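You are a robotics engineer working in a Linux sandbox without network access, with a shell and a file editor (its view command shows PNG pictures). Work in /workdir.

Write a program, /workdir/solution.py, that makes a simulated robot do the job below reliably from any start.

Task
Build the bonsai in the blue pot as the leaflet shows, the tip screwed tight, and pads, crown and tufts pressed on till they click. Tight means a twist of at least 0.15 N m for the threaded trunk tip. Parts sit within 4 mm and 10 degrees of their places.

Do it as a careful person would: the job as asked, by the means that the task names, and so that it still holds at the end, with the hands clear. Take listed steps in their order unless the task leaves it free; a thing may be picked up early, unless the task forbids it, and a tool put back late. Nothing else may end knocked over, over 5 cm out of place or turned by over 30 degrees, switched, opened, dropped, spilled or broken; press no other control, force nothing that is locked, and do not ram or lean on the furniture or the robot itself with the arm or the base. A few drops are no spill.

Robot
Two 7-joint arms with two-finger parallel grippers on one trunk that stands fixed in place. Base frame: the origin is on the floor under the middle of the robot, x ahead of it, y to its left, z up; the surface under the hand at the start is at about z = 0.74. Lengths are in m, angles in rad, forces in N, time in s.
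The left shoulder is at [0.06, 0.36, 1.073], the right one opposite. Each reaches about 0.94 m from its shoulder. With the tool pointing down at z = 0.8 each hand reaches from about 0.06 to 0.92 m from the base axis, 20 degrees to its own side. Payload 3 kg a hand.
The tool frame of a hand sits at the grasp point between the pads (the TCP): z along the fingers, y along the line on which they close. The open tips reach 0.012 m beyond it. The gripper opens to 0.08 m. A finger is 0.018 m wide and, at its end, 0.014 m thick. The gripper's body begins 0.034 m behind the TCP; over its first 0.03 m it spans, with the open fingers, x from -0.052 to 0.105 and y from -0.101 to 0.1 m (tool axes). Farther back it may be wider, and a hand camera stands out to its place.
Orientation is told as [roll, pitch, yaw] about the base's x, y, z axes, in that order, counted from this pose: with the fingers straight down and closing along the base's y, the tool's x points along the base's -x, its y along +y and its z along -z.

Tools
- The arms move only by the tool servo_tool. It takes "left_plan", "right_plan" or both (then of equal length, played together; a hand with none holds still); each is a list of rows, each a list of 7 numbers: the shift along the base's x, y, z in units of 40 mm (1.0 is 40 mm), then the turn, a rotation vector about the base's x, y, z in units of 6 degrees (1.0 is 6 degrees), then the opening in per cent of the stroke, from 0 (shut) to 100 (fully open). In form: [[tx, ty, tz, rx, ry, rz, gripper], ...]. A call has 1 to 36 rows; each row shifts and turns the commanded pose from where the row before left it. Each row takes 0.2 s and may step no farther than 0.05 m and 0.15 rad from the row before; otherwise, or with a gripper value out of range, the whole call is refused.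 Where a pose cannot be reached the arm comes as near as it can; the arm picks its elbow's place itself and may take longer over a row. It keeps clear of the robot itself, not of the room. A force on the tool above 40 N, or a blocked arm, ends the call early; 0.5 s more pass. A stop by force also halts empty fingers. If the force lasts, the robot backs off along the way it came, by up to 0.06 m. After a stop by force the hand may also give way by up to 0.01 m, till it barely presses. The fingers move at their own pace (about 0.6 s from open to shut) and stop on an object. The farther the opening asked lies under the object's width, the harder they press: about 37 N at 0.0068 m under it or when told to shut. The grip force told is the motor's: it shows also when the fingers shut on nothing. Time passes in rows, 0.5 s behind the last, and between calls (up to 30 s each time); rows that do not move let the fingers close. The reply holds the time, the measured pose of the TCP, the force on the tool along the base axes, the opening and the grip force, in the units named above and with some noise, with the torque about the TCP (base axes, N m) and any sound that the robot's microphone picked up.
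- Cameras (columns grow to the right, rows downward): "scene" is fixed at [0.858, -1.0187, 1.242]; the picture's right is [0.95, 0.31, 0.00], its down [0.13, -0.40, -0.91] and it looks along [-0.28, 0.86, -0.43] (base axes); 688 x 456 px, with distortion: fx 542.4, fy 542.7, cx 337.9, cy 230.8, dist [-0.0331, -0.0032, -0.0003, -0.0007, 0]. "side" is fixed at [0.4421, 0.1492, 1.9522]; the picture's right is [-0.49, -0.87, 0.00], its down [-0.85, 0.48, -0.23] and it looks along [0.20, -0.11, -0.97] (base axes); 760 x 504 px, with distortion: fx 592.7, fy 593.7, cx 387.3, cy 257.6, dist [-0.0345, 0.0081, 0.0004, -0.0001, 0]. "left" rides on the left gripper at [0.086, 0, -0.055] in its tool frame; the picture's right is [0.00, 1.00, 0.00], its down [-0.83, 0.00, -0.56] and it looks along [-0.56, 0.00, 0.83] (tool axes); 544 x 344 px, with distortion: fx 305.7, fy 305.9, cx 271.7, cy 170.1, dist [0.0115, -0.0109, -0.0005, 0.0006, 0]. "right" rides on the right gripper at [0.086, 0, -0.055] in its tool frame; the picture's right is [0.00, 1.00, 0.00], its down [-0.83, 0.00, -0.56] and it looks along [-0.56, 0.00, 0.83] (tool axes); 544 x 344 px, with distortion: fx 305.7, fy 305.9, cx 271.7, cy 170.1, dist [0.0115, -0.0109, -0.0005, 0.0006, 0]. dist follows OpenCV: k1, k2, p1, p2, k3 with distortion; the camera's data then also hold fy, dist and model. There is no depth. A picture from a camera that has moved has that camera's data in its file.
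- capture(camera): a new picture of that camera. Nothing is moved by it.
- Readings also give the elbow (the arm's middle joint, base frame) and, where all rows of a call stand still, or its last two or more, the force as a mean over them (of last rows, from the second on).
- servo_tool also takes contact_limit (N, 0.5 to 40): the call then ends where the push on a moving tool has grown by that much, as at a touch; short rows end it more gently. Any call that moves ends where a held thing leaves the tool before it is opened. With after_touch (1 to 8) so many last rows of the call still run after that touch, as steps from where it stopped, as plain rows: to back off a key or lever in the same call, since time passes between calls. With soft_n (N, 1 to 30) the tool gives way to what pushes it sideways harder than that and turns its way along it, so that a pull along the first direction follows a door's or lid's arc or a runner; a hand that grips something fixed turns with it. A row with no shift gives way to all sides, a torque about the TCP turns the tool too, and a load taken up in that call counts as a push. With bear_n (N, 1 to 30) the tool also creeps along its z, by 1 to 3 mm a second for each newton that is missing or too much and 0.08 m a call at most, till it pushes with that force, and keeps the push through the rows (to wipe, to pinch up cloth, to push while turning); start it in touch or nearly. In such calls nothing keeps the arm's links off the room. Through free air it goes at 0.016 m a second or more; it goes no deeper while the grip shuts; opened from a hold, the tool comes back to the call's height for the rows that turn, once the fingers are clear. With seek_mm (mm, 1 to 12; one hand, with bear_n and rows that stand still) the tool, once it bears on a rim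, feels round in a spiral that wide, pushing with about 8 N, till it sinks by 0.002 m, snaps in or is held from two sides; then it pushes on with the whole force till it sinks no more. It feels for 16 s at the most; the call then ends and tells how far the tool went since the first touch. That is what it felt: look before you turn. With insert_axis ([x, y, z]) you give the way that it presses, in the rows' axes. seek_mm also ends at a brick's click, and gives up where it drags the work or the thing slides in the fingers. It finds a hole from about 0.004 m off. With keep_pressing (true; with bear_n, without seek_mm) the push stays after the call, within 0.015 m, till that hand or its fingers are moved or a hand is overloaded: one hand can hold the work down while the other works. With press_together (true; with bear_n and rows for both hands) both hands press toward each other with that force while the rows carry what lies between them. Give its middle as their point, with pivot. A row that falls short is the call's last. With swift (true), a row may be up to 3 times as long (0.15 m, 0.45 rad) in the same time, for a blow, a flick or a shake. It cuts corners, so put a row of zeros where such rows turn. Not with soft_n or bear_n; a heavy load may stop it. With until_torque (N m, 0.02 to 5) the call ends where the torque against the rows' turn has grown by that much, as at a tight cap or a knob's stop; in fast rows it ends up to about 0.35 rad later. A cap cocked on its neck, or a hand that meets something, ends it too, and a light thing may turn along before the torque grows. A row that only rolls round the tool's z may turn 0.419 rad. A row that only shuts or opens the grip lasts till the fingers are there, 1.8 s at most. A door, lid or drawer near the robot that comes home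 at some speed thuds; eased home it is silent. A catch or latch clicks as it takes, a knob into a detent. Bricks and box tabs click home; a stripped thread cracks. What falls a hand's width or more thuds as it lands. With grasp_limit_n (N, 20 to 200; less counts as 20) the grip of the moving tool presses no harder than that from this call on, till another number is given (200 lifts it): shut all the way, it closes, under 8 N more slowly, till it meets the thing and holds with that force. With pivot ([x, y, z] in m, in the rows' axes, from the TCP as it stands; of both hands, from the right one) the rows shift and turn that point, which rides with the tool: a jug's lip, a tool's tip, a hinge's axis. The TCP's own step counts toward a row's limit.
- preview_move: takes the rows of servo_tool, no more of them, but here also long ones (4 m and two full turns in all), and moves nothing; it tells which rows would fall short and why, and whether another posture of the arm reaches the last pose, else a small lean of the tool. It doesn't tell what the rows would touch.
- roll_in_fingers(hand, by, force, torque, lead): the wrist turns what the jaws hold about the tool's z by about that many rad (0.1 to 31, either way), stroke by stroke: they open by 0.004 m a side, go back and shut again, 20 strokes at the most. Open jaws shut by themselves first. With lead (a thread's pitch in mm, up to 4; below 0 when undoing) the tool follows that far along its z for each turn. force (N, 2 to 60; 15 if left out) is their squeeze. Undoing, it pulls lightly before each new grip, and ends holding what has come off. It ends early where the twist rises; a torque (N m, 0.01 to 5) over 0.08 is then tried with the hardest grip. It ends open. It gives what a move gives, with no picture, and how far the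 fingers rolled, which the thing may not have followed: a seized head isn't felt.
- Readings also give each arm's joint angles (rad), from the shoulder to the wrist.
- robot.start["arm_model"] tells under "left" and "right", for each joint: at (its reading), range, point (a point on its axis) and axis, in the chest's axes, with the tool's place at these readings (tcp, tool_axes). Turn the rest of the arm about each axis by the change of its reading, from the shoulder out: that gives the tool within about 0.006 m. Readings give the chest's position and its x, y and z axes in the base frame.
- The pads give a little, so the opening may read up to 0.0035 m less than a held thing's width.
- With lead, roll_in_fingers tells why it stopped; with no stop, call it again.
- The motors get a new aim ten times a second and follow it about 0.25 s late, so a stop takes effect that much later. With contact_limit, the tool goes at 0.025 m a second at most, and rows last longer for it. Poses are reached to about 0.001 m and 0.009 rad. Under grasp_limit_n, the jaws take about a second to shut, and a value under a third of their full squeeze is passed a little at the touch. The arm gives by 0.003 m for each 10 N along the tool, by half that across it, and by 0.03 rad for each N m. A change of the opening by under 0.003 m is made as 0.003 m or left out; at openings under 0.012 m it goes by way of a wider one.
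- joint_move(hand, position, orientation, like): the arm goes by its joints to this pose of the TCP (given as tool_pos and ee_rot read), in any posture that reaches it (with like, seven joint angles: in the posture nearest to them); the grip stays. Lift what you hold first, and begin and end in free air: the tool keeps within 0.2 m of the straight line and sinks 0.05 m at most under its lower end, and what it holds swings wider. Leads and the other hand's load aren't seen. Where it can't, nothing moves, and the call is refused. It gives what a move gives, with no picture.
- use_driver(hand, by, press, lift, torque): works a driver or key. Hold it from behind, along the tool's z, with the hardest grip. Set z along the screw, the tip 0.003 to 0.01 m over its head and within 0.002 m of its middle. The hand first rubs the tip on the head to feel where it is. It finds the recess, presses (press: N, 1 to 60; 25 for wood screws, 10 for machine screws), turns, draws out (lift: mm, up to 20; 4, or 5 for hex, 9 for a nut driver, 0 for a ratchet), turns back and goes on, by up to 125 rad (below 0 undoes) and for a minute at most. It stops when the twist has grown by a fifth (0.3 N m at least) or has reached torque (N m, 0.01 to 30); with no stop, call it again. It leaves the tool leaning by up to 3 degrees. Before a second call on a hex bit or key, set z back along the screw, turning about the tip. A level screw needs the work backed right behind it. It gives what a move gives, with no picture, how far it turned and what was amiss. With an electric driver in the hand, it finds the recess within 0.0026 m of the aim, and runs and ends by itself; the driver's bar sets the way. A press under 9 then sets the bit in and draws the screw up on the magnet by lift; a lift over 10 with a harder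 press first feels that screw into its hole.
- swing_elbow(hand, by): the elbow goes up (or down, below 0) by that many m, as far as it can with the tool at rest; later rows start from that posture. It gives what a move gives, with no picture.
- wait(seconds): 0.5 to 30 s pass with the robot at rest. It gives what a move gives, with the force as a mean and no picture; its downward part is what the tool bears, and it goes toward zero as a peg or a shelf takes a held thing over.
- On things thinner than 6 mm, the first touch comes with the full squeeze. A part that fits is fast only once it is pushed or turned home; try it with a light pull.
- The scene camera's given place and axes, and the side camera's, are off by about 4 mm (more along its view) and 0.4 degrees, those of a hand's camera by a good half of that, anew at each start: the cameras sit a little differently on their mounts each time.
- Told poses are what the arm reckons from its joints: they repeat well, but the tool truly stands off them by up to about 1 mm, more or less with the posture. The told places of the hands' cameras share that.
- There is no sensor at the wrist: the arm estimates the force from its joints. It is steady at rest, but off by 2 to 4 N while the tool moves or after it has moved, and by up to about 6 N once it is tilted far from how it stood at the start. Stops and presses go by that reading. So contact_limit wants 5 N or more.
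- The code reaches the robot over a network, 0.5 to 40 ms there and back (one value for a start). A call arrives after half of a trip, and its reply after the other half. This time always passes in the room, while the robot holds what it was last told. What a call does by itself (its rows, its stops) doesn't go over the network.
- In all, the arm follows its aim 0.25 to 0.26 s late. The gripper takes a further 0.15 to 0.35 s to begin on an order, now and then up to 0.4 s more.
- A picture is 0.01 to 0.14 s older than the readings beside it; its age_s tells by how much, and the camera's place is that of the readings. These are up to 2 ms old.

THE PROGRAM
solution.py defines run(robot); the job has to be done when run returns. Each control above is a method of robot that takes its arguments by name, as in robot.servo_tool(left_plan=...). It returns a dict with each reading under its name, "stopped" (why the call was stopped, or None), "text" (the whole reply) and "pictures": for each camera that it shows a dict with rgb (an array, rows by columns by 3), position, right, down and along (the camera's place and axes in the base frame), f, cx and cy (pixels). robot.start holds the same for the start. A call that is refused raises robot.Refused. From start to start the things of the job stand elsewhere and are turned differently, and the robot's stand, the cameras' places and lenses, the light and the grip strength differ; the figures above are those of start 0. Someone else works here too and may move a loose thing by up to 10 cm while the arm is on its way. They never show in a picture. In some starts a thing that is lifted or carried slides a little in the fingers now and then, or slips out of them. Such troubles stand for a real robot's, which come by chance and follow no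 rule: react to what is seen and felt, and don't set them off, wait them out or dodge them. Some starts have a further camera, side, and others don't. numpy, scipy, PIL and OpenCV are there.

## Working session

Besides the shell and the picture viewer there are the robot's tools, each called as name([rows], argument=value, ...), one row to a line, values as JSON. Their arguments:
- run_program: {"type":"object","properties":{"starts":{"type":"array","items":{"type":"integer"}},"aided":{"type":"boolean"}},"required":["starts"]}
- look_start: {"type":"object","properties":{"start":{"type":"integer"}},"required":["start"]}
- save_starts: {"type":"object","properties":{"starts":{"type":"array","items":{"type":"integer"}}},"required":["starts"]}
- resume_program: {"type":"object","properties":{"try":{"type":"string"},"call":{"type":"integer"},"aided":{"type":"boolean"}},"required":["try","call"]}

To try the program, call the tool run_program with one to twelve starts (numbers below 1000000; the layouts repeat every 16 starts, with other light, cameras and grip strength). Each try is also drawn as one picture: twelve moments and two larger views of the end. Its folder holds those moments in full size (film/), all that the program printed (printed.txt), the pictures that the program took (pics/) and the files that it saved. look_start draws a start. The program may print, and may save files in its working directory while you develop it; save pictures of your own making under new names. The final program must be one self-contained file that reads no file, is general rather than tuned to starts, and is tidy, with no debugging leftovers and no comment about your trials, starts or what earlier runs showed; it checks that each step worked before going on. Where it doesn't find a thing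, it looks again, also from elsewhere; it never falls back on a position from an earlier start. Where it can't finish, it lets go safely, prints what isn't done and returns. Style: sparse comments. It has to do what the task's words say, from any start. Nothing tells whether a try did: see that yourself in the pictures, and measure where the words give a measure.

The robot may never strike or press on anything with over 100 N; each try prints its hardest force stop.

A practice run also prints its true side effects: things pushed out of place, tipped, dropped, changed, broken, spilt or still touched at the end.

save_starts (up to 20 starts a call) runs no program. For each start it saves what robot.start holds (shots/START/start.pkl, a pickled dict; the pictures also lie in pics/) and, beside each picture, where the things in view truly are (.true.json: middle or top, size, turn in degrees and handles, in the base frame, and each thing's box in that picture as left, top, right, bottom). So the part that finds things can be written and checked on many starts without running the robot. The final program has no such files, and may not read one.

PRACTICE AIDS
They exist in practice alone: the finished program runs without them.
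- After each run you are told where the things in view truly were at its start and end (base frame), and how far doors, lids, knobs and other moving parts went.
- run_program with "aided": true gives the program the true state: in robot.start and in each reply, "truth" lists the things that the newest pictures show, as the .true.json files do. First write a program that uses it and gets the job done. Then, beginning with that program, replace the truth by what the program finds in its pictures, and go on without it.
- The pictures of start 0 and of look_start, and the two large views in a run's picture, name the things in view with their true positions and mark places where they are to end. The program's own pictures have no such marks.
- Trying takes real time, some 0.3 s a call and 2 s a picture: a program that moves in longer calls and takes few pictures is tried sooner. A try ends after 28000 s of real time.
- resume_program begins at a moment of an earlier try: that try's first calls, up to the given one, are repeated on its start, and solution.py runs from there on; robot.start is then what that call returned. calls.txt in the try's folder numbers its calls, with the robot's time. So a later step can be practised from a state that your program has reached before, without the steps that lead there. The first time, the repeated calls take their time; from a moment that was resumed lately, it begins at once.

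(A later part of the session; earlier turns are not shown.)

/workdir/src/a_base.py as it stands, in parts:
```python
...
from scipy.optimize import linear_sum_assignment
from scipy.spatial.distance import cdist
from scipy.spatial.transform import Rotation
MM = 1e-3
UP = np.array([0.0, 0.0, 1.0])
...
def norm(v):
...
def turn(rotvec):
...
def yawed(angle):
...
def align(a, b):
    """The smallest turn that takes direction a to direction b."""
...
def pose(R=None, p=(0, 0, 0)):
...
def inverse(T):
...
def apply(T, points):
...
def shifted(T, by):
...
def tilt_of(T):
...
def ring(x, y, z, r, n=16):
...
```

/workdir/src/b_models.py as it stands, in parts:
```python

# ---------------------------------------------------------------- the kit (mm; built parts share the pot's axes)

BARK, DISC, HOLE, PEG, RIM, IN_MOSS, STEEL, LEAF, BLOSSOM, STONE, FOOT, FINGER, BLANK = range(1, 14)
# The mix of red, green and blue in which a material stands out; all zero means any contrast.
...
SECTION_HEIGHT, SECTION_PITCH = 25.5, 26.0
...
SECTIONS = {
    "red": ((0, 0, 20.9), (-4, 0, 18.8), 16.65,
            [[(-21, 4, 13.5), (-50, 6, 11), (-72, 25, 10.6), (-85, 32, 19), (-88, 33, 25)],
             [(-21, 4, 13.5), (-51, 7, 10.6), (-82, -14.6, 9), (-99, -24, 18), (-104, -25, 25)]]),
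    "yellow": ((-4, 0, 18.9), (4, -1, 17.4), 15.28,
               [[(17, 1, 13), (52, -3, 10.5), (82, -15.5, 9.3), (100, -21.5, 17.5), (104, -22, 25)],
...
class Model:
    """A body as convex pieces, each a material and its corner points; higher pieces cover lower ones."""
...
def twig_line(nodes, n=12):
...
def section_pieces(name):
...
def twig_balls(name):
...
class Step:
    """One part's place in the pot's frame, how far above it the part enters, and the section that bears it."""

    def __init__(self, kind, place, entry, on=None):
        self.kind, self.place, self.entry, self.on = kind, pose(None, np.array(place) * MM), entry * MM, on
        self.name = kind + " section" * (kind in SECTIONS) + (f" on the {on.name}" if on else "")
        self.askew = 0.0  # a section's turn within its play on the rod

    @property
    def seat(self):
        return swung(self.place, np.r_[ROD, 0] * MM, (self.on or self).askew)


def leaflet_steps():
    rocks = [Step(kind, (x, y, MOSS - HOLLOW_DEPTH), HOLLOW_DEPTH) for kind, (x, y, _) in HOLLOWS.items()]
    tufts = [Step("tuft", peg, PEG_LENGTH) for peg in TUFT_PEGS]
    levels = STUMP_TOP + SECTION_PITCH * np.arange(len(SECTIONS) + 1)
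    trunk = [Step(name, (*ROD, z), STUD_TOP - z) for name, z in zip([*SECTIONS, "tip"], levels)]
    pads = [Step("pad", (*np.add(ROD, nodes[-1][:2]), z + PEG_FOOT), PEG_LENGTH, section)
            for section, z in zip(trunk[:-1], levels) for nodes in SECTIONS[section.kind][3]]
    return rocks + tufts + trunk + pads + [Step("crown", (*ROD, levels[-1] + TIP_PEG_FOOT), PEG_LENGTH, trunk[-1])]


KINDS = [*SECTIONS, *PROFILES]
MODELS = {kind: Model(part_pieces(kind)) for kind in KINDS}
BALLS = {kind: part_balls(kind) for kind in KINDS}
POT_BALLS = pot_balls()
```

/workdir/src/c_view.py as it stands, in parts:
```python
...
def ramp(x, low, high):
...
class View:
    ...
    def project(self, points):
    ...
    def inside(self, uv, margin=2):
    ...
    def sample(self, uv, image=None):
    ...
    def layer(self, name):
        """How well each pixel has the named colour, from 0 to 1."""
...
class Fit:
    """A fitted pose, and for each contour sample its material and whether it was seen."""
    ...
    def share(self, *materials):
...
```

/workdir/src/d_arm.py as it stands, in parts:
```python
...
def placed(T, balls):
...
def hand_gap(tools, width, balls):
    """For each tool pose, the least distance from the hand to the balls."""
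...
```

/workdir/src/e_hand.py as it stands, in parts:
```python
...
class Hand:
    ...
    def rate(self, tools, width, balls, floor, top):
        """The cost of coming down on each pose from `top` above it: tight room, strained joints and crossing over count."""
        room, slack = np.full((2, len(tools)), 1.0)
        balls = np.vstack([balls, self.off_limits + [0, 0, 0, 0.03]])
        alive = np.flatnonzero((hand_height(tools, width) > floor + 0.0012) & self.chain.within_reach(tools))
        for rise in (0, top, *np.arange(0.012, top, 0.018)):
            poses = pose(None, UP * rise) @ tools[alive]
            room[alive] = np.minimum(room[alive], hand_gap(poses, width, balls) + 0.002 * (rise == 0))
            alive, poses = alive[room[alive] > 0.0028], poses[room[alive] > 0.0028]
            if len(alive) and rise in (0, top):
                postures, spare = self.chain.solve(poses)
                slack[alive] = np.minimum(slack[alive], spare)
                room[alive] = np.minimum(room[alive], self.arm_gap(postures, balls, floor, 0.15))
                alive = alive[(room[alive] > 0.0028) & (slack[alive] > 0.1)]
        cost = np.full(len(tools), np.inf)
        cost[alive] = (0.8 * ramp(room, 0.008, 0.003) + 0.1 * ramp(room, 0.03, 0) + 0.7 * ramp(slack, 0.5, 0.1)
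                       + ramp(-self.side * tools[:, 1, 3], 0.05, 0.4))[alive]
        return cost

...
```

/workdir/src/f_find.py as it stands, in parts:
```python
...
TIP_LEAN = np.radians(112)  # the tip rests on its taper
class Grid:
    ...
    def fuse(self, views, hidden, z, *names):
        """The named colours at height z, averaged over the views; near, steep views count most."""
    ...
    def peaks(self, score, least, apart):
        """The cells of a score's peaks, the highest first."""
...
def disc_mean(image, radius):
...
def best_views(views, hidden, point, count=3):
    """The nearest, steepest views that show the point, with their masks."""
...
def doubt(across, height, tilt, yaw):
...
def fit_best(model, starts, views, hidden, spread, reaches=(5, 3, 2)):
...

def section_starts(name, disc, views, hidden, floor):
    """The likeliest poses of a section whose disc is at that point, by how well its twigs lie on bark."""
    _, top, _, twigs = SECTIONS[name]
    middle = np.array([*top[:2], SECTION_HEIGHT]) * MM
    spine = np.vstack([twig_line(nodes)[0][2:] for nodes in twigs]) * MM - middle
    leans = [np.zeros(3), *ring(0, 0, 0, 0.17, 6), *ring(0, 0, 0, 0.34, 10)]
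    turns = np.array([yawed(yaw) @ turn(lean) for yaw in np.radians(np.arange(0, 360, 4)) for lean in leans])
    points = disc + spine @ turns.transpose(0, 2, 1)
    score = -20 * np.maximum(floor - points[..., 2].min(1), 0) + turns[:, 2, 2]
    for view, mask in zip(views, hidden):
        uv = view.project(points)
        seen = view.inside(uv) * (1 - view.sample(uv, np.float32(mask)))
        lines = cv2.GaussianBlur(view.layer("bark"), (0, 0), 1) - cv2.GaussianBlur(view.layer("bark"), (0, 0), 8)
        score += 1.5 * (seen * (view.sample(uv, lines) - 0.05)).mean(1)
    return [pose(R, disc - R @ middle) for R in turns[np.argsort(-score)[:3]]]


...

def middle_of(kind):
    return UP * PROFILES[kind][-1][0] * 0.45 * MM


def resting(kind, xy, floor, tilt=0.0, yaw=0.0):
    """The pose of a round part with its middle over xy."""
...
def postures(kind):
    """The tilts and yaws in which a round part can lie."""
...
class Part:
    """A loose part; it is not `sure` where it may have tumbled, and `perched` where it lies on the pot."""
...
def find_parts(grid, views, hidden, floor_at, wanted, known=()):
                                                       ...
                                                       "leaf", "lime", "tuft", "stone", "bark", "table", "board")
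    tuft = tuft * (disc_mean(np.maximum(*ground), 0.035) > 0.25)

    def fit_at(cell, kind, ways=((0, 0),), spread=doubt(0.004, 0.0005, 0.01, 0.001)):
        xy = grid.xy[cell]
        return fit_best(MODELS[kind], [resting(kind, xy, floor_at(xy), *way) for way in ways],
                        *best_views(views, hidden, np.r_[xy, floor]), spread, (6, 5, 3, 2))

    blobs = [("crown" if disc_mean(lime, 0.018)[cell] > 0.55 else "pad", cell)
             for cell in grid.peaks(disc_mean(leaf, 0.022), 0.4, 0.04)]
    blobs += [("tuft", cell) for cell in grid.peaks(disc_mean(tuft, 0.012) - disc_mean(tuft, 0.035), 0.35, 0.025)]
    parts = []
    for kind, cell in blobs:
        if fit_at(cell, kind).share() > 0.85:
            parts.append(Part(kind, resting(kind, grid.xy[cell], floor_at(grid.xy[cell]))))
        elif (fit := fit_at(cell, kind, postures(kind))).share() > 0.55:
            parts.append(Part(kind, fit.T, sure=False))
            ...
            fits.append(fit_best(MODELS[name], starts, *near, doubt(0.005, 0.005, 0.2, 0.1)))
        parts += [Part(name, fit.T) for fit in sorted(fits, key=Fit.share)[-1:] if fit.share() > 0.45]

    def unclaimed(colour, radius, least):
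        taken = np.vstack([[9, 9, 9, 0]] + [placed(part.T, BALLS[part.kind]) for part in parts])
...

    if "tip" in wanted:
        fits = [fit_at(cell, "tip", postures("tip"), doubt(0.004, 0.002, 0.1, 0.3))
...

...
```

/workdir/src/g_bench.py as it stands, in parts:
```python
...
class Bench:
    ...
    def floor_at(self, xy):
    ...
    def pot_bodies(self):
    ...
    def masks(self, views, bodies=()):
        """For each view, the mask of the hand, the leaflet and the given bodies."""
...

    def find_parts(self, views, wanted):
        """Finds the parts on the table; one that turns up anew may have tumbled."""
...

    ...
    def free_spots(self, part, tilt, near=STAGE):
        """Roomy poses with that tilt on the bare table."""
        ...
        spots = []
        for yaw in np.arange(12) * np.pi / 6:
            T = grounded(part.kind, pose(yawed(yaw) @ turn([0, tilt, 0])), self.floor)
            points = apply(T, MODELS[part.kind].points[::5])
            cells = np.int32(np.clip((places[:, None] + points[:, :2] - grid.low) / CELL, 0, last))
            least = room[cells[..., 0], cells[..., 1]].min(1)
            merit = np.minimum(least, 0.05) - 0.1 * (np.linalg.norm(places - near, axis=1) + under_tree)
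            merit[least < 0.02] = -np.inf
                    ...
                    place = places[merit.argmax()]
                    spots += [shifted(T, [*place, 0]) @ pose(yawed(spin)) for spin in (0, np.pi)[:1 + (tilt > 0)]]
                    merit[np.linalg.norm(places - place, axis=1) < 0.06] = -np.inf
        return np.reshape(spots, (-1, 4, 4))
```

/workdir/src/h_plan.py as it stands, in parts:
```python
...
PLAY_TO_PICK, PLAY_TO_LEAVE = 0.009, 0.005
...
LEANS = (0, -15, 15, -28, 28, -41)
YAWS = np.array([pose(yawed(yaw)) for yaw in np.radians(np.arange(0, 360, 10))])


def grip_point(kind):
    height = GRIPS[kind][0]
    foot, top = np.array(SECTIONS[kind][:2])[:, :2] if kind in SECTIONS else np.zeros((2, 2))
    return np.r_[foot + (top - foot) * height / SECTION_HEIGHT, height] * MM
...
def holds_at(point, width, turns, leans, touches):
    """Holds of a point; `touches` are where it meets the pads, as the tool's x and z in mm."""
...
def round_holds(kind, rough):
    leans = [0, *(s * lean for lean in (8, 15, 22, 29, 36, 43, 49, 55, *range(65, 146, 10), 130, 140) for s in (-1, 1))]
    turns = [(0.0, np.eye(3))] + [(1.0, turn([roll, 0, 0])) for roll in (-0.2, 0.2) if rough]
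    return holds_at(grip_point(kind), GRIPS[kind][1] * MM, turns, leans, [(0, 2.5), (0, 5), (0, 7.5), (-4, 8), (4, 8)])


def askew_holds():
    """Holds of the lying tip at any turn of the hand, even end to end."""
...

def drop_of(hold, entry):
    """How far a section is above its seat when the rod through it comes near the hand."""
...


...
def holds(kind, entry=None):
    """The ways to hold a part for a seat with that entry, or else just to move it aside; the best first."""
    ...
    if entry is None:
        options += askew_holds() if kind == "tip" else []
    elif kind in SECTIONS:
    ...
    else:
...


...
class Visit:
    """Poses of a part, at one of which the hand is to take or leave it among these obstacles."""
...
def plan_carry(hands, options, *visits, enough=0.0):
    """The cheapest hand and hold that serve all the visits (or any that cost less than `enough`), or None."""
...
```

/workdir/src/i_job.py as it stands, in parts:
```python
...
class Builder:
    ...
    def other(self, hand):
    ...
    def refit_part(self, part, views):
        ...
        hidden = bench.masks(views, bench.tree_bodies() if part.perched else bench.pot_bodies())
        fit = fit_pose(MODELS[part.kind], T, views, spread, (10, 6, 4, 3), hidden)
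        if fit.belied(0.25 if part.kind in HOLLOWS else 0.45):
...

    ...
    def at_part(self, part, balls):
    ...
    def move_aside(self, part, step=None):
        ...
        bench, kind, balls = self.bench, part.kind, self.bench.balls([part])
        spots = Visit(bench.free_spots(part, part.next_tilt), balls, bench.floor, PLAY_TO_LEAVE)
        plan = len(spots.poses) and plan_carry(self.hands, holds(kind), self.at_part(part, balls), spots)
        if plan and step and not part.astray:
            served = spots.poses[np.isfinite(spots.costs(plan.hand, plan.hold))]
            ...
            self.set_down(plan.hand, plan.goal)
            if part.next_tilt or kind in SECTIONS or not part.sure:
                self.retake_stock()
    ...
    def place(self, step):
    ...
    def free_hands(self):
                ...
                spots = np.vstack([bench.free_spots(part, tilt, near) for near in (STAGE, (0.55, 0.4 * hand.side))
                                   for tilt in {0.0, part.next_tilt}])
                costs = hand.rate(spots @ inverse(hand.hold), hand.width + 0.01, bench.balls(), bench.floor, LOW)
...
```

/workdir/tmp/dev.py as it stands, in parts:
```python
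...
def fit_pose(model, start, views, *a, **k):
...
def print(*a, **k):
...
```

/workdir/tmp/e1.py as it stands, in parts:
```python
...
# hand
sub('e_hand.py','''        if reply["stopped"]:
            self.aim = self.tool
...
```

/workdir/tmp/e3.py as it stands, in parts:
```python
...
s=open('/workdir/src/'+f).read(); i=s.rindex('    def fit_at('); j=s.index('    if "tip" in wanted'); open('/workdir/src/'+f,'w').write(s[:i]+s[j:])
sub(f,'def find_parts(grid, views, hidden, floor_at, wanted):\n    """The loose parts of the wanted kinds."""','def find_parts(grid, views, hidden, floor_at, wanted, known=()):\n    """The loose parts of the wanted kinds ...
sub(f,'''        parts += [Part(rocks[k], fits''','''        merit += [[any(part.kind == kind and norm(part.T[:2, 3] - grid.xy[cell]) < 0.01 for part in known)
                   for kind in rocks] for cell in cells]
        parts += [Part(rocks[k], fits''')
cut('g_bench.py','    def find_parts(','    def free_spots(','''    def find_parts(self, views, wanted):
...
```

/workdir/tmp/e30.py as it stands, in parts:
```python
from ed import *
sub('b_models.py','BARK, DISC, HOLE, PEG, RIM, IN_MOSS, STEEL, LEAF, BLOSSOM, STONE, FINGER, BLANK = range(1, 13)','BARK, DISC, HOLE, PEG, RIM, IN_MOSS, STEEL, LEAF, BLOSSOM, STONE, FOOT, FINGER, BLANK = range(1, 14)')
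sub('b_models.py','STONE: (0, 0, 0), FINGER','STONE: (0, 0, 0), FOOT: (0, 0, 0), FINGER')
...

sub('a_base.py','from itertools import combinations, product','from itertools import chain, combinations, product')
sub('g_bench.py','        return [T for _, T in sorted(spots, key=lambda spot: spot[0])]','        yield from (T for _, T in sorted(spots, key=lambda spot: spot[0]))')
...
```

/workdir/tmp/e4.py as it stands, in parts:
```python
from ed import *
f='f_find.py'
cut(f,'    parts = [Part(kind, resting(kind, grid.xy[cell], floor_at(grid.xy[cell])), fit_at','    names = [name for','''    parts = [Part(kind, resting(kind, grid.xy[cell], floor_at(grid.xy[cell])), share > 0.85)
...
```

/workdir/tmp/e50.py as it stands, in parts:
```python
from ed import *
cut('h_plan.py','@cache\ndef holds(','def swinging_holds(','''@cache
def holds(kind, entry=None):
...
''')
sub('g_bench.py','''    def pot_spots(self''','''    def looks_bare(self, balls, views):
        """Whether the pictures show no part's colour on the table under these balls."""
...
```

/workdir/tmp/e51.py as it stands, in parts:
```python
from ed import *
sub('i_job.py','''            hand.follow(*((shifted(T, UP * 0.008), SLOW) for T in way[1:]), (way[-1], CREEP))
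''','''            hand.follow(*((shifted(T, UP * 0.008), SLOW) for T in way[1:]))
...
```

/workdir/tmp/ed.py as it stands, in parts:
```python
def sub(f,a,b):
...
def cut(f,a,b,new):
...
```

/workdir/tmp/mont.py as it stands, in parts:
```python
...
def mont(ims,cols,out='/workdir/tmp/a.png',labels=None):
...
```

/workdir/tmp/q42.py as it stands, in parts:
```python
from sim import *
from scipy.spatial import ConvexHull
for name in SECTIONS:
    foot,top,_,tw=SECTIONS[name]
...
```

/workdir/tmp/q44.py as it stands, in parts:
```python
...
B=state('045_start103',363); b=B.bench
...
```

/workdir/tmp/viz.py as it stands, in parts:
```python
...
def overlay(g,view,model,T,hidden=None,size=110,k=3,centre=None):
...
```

```bash
cd /workdir/tmp; cp -r ../src ../src_bak7; sed -n '/^def largest_patch/,/^def doubt/p' ../src/f_find.py | grep -n "def " ; cat > e52.py <<'EOF'
from ed import *
sub('a_base.py','from scipy.spatial.distance','from scipy.spatial import ConvexHull\nfrom scipy.spatial.distance')
sub('b_models.py','''BALLS = {kind''','''BARE_MODELS = {name: Model([piece for piece in section_pieces(name) if piece[0] in (BARK, PEG)]) for name in SECTIONS}
BALLS = {kind''')
cut('f_find.py','def section_starts(','def middle_of(','''def on_bark(name, poses, views, hidden):
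    """For each pose of a section, how well its twigs lie on bark."""
    spine = np.vstack([twig_line(nodes)[0][2:] for nodes in SECTIONS[name][3]]) * MM
    points, score = spine @ poses[:, :3, :3].transpose(0, 2, 1) + poses[:, None, :3, 3], 0
    for view, mask in zip(views, hidden):
        uv = view.project(points)
        seen = view.inside(uv) * (1 - view.sample(uv, np.float32(mask)))
        lines = cv2.GaussianBlur(view.layer("bark"), (0, 0), 1) - cv2.GaussianBlur(view.layer("bark"), (0, 0), 8)
        score += (seen * (view.sample(uv, lines) - 0.05)).mean(1)
    return score, points[..., 2].min(1)


def spun(lean, point, place):
    """Poses with that lean at every yaw, with the part's point at the place."""
    turns = [yawed(yaw) @ lean for yaw in np.radians(np.arange(0, 360, 4))]
    return np.array([pose(R, place - R @ point) for R in turns])


def section_starts(name, disc, views, hidden, floor):
    """The likeliest poses of a standing section whose disc is at that point."""
    middle = np.array([*SECTIONS[name][1][:2], SECTION_HEIGHT]) * MM
    leans = [np.zeros(3), *ring(0, 0, 0, 0.17, 6), *ring(0, 0, 0, 0.34, 10)]
    poses = np.vstack([spun(turn(lean), middle, disc) for lean in leans])
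    score, lowest = on_bark(name, poses, views, hidden)
    return poses[np.argsort(20 * np.maximum(floor - lowest, 0) - poses[:, 2, 2] - 1.5 * score)[:3]]


def fit_lying(name, xy, views, hidden, floor):
    """The best fit of a section that rests on some face of its hull with its trunk over xy."""
    middle = UP * SECTION_HEIGHT * MM / 2
    weight = 0.8 * middle + 0.2 * twig_balls(name)[:, :3].mean(0)
    faces = ConvexHull(MODELS[name].points).equations
    feet = weight - faces[:, :3] * (faces @ np.r_[weight, 1])[:, None]
    steady = (feet @ faces[:, :3].T + faces[:, 3]).max(1) < 1e-5
    starts = []
    for down in np.unique(faces[steady, :3].round(1), axis=0):
        T = grounded(name, pose(align(down + 1e-3, -UP)), floor)
        poses = spun(T[:3, :3], middle, np.r_[xy, apply(T, middle)[2]])
        starts.append(poses[on_bark(name, poses, views, hidden)[0].argmax()])
    return fit_best(BARE_MODELS[name], starts, views, hidden, doubt(0.005, 0.002, 0.1, 0.1), (7, 5, 3, 2))


def grounded(kind, T, floor):
    return shifted(T, UP * (floor - apply(T, MODELS[kind].points)[:, 2].min()))


''')
cut('f_find.py','''    @property
    def astray(self):''','def find_parts(','''    @property
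    def tumbled(self):
        return self.kind != "tip" and tilt_of(self.T) > (0.7 if self.kind in SECTIONS else 0.25)

    @property
    def astray(self):
        """Whether it has to be put on the table the right way up before it can be built in."""
        return self.perched or self.tumbled

    @property
    def model(self):
        return BARE_MODELS[self.kind] if self.kind in SECTIONS and self.tumbled else MODELS[self.kind]

    @property
    def releases(self):
        """Tilts and heights to let it go at, the best first: a tumbled part is to rock onto its foot or else its side."""
        tilt = tilt_of(self.T)
        if self.kind == "tip" or tilt < 0.8:
            return [(TIP_LEAN * (tilt > 1.2), 0)]
        heights = (0, 0.035, 0.07) if self.kind in SECTIONS else (0, 0.015, 0.03)
        return [(less, height) for less in np.radians([20, 45, 75, 90]) if less < tilt - 0.4 for height in heights]


''')
cut('f_find.py','''    blobs = [("crown" if''','''    if "tip" in wanted:''','''    blobs = [(("crown", "pad") if disc_mean(lime, 0.018)[cell] > 0.55 else ("pad", "crown"), cell)
             for cell in grid.peaks(disc_mean(leaf, 0.022), 0.4, 0.04)]
    blobs += [(("tuft",), cell) for cell in grid.peaks(disc_mean(tuft, 0.012) - disc_mean(tuft, 0.035), 0.35, 0.025)]
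    parts = []
    for kinds, cell in blobs:
        if fit_at(cell, kinds[0]).share() > 0.85:
            parts.append(Part(kinds[0], resting(kinds[0], grid.xy[cell], floor_at(grid.xy[cell]))))
            continue
        fits = {kind: fit_at(cell, kind, postures(kind)) for kind in kinds}
        kind = max(kinds, key=lambda kind: fits[kind].share() + 0.15 * (kind == kinds[0]))
        if fits[kind].share() > 0.55:
            parts.append(Part(kind, fits[kind].T, sure=False))

    def unclaimed(colour, radius, least):
        taken = np.vstack([[9, 9, 9, 0]] + [placed(part.T, BALLS[part.kind]) for part in parts])
        cells = grid.peaks(disc_mean(colour, radius) - disc_mean(colour, 0.035), least, 0.025)
        return [cell for cell in cells if np.linalg.norm(taken[:, :2] - grid.xy[cell], axis=1).min() > 0.007]

    names, doubtful = [name for name in SECTIONS if name in wanted], {}
    for name, colour in zip(names, grid.fuse(views, hidden, floor + 0.03, *names)):
        score = disc_mean(colour, SECTIONS[name][2] * MM) * ramp(disc_mean(bark, 0.03), 0.02, 0.1)
        fits = [Fit(None)]
        for cell in grid.peaks(score - disc_mean(colour, 0.03), 0.15, 0.03)[:3]:
            disc = np.r_[grid.xy[cell], floor_at(grid.xy[cell]) + SECTION_HEIGHT * MM]
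            near = best_views(views, hidden, disc)
            starts = section_starts(name, disc, *near, floor)
            fits.append(fit_best(MODELS[name], starts, *near, doubt(0.005, 0.005, 0.2, 0.1)))
        fit = max(fits, key=Fit.share)
        if fit.share() > 0.6:
            parts.append(Part(name, fit.T))
        else:
            doubtful[name] = fit
    for name, fit in doubtful.items():
        places = [np.r_[grid.xy[cell], floor_at(grid.xy[cell])] for cell in unclaimed(bark, 0.011, 0.25)[:4]]
        fits = [fit_lying(name, place[:2], *best_views(views, hidden, place), place[2]) for place in places]
        fit = max([fit] + [other for other in fits if other.share() > 0.65], key=Fit.share)
        if fit.share() > 0.45:
            parts.append(Part(name, fit.T))

''')
sub('g_bench.py','np.minimum(least, 0.05)','np.minimum(least, 0.1 if part.tumbled else 0.05)')
sub('g_bench.py','''                    spots += [shifted(T, [*place, 0]) @ pose(yawed(spin)) for spin in (0, np.pi)[:1 + (tilt > 0)]]
''','''                    spots.append(shifted(T, [*place, 0]))
''')
sub('g_bench.py','''        for yaw in np.arange(12) * np.pi / 6:
            T = grounded(part.kind, pose(yawed(yaw) @ turn([0, tilt, 0])), self.floor)
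''','''        for yaw, spin in product(YAWS[::3], YAWS[::9 if part.kind in SECTIONS else 18] if tilt else YAWS[:1]):
            T = grounded(part.kind, yaw @ pose(turn([0, tilt, 0])) @ spin, self.floor)
''')
sub('h_plan.py','YAWS = np.array([pose(yawed(yaw)) for yaw in np.radians(np.arange(0, 360, 10))])\n','')
sub('a_base.py','''

# ---------------------------------------------------------------- the kit''','''

YAWS = np.array([pose(yawed(yaw)) for yaw in np.radians(np.arange(0, 360, 10))])


# ---------------------------------------------------------------- the kit''') if 'the kit' in open('/workdir/src/a_base.py').read() else open('/workdir/src/a_base.py','a').write('\n\nYAWS = np.array([pose(yawed(yaw)) for yaw in np.radians(np.arange(0, 360, 10))])\n')
sub('h_plan.py','''    leans = [0, *(s * lean for lean in (8, 15, 22, 29, 36, 43, 49, 55, *range(65, 146, 10), 130, 140) for s in (-1, 1))]
''','''    leans = [8, 15, 22, 29, 36, 43, 49, 55, *range(65, 146, 10), 130, 140] + [151, 158, 165, 175] * rough
    leans = [0, *(s * lean for lean in leans for s in (-1, 1))]
''')
sub('h_plan.py','''def drop_of(''','''def twig_holds(kind):
    """Holds of a twig from any side."""
    for nodes, i in product(SECTIONS[kind][3], (5, 8)):
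        line, radii = twig_line(nodes)
        along = align(line[i + 1] - line[i - 1], (1, 0, 0))
        turns = [(2.5, yawed(flip) @ turn([roll, 0, 0]) @ along) for flip in (0, np.pi) for roll in np.arange(24) * np.pi / 12]
        for hold in holds_at(line[i] * MM, 2 * radii[i] * MM, turns, (0, -28, 28), [(0, 7)]):
            tools = np.array([inverse(shifted(hold.T, UP * back)) for back in (0, 0.012, 0.03)])
            if hand_gap(tools, hold.width + PLAY_TO_PICK, BALLS[kind]).min() > 0.002:
                yield hold


def drop_of(''')
sub('h_plan.py','''askew_holds() if kind == "tip" else []''','''askew_holds() if kind == "tip" else twig_holds(kind) if kind in SECTIONS else []''')
sub('e_hand.py','''                       + ramp(-self.side * tools[:, 1, 3], 0.05, 0.4))[alive]''','''                       + ramp(-self.side * tools[:, 1, 3], 0.05, 0.4)
                       + ramp(np.abs(tools[:, 1, 3] - 0.25 * tools[:, 1, 2]), 0.6, 0.8))[alive]''')
sub('e_hand.py','tight room, strained joints and crossing over count','tight room, strained joints and a far reach count')
sub('i_job.py','fit = fit_pose(MODELS[part.kind], T, views, spread','fit = fit_pose(part.model, T, views, spread')
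cut('i_job.py','''        spots = Visit(bench.free_spots(part, part.next_tilt)''','''        if plan and step and''','''        for tilt, height in part.releases:
            spots = Visit(pose(None, UP * height) @ bench.free_spots(part, tilt), balls, bench.floor, PLAY_TO_LEAVE)
            plan = len(spots.poses) and plan_carry(self.hands, holds(kind), self.at_part(part, balls), spots)
            if plan:
                break
''')
sub('i_job.py','if part.next_tilt or kind in SECTIONS or not part.sure:','if tilt or kind in SECTIONS or not part.sure:')
sub('i_job.py','{0.0, part.next_tilt}','{0, part.releases[0][0]}')
EOF
python3 e52.py; tail -5 ../src/a_base.py; cat > q45.py <<'EOF'
from q44 import *
from viz import overlay
t=time.time(); b.find_parts(V,Counter(s.kind for s in B.steps)); print(time.time()-t,[(p.kind,*(p.T[:2,3]*1e3).round().tolist(),round(np.degrees(tilt_of(p.T)))) for p in b.loose])
hidden=b.masks(V,b.pot_bodies()); ims=[]
for p in b.loose:
    if p.kind in SECTIONS:
        xy=apply(p.T,UP*.0127); near=best_views(V,hidden,xy)
        for k in SECTIONS:
            f=fit_lying(k,xy[:2],*near,b.floor_at(xy[:2])); print(p.kind,k,round(f.share(),2),round(np.degrees(tilt_of(f.T))),end='; ')
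        print()
        if p.tumbled: ims+=[overlay(G,v,p.model,p.T,None,100,3,xy) for v in near[0]]
mont(ims,3)
for k in SECTIONS: t=time.time(); print(k,len(holds(k)),len(list(twig_holds(k))),round(time.time()-t,1))
EOF
python3 q45.py
```

```text
1:def largest_patch(mask):
6:def table_colour(views):
13:def find_table(views, hidden):
21:def find_board(grid, views, hidden):
29:def find_leaflet(views, rng):
65:def find_pot(grid, views, hidden):
81:def best_views(views, hidden, point, count=3):
85:    def merit(pair):
93:def doubt(across, height, tilt, yaw):
    a = np.arange(n) * 2 * np.pi / n
    return np.c_[x + r * np.cos(a), y + r * np.sin(a), np.full(n, z)]


YAWS = np.array([pose(yawed(yaw)) for yaw in np.radians(np.arange(0, 360, 10))])Traceback (most recent call last):
  File "/workdir/tmp/q45.py", line 3, in <module>
    t=time.time(); b.find_parts(V,Counter(s.kind for s in B.steps)); print(time.time()-t,[(p.kind,*(p.T[:2,3]*1e3).round().tolist(),round(np.degrees(tilt_of(p.T)))) for p in b.loose])
      ^^^^
NameError: name 'time' is not defined. Did you forget to import 'time'?
```

View /workdir/tmp/a.png

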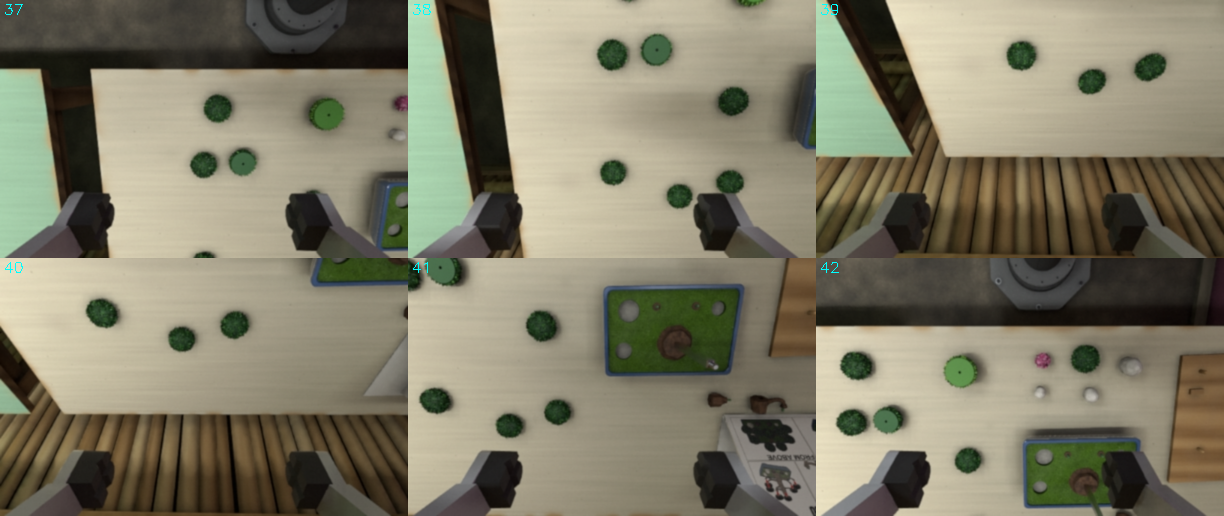

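```bash
cd /workdir; wc -l src/*.py; cat tmp/mk.sh; cat tmp/q45.py; cat tmp/q44.py
```

```text
   108 src/a_base.py
   252 src/b_models.py
   255 src/c_view.py
   109 src/d_arm.py
   216 src/e_hand.py
   332 src/f_find.py
   201 src/g_bench.py
   169 src/h_plan.py
   645 src/i_job.py
  2287 total
#!/bin/bash
# mk.sh [extra files]: builds solution.py
cd /workdir; cat src/[a-z]_*.py "$@" > solution.py; python3 -m py_compile solution.py && wc -l solution.py
from q44 import *
from viz import overlay
t=time.time(); b.find_parts(V,Counter(s.kind for s in B.steps)); print(time.time()-t,[(p.kind,*(p.T[:2,3]*1e3).round().tolist(),round(np.degrees(tilt_of(p.T)))) for p in b.loose])
hidden=b.masks(V,b.pot_bodies()); ims=[]
for p in b.loose:
    if p.kind in SECTIONS:
        xy=apply(p.T,UP*.0127); near=best_views(V,hidden,xy)
        for k in SECTIONS:
            f=fit_lying(k,xy[:2],*near,b.floor_at(xy[:2])); print(p.kind,k,round(f.share(),2),round(np.degrees(tilt_of(f.T))),end='; ')
        print()
        if p.tumbled: ims+=[overlay(G,v,p.model,p.T,None,100,3,xy) for v in near[0]]
mont(ims,3)
for k in SECTIONS: t=time.time(); print(k,len(holds(k)),len(list(twig_holds(k))),round(time.time()-t,1))
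from ov import *
from sim import state,Counter
import sim
G=sim.g
get,f=views('045_start103')
V=[get(n) for n in range(31,43)]
V=[G['View'].__new__(G['View']) for _ in V]; 
for v,n in zip(V,range(31,43)): v.__dict__.update(get(n).__dict__)
B=state('045_start103',363); b=B.bench
if __name__=='__main__':
    hidden=b.masks(V,b.pot_bodies()); grid=Grid(*b.table)
    leaf,lime=grid.fuse(V,hidden,b.floor+.014,'leaf','lime')
    for cell in grid.peaks(disc_mean(leaf,.022),.2,.04):
        xy=grid.xy[cell]; near=best_views(V,hidden,np.r_[xy,b.floor])
        print(xy.round(3).tolist(),round(float(disc_mean(leaf,.022)[cell]),2),round(float(disc_mean(lime,.018)[cell]),2),[(k,t,round(fit_best(MODELS[k],[resting(k,xy,b.floor,t)],*near,doubt(0.004, 0.0005, 0.01, 0.001),(6,5,3,2)).share(),2)) for k in ('pad','crown') for t in (0,3.14)])
```

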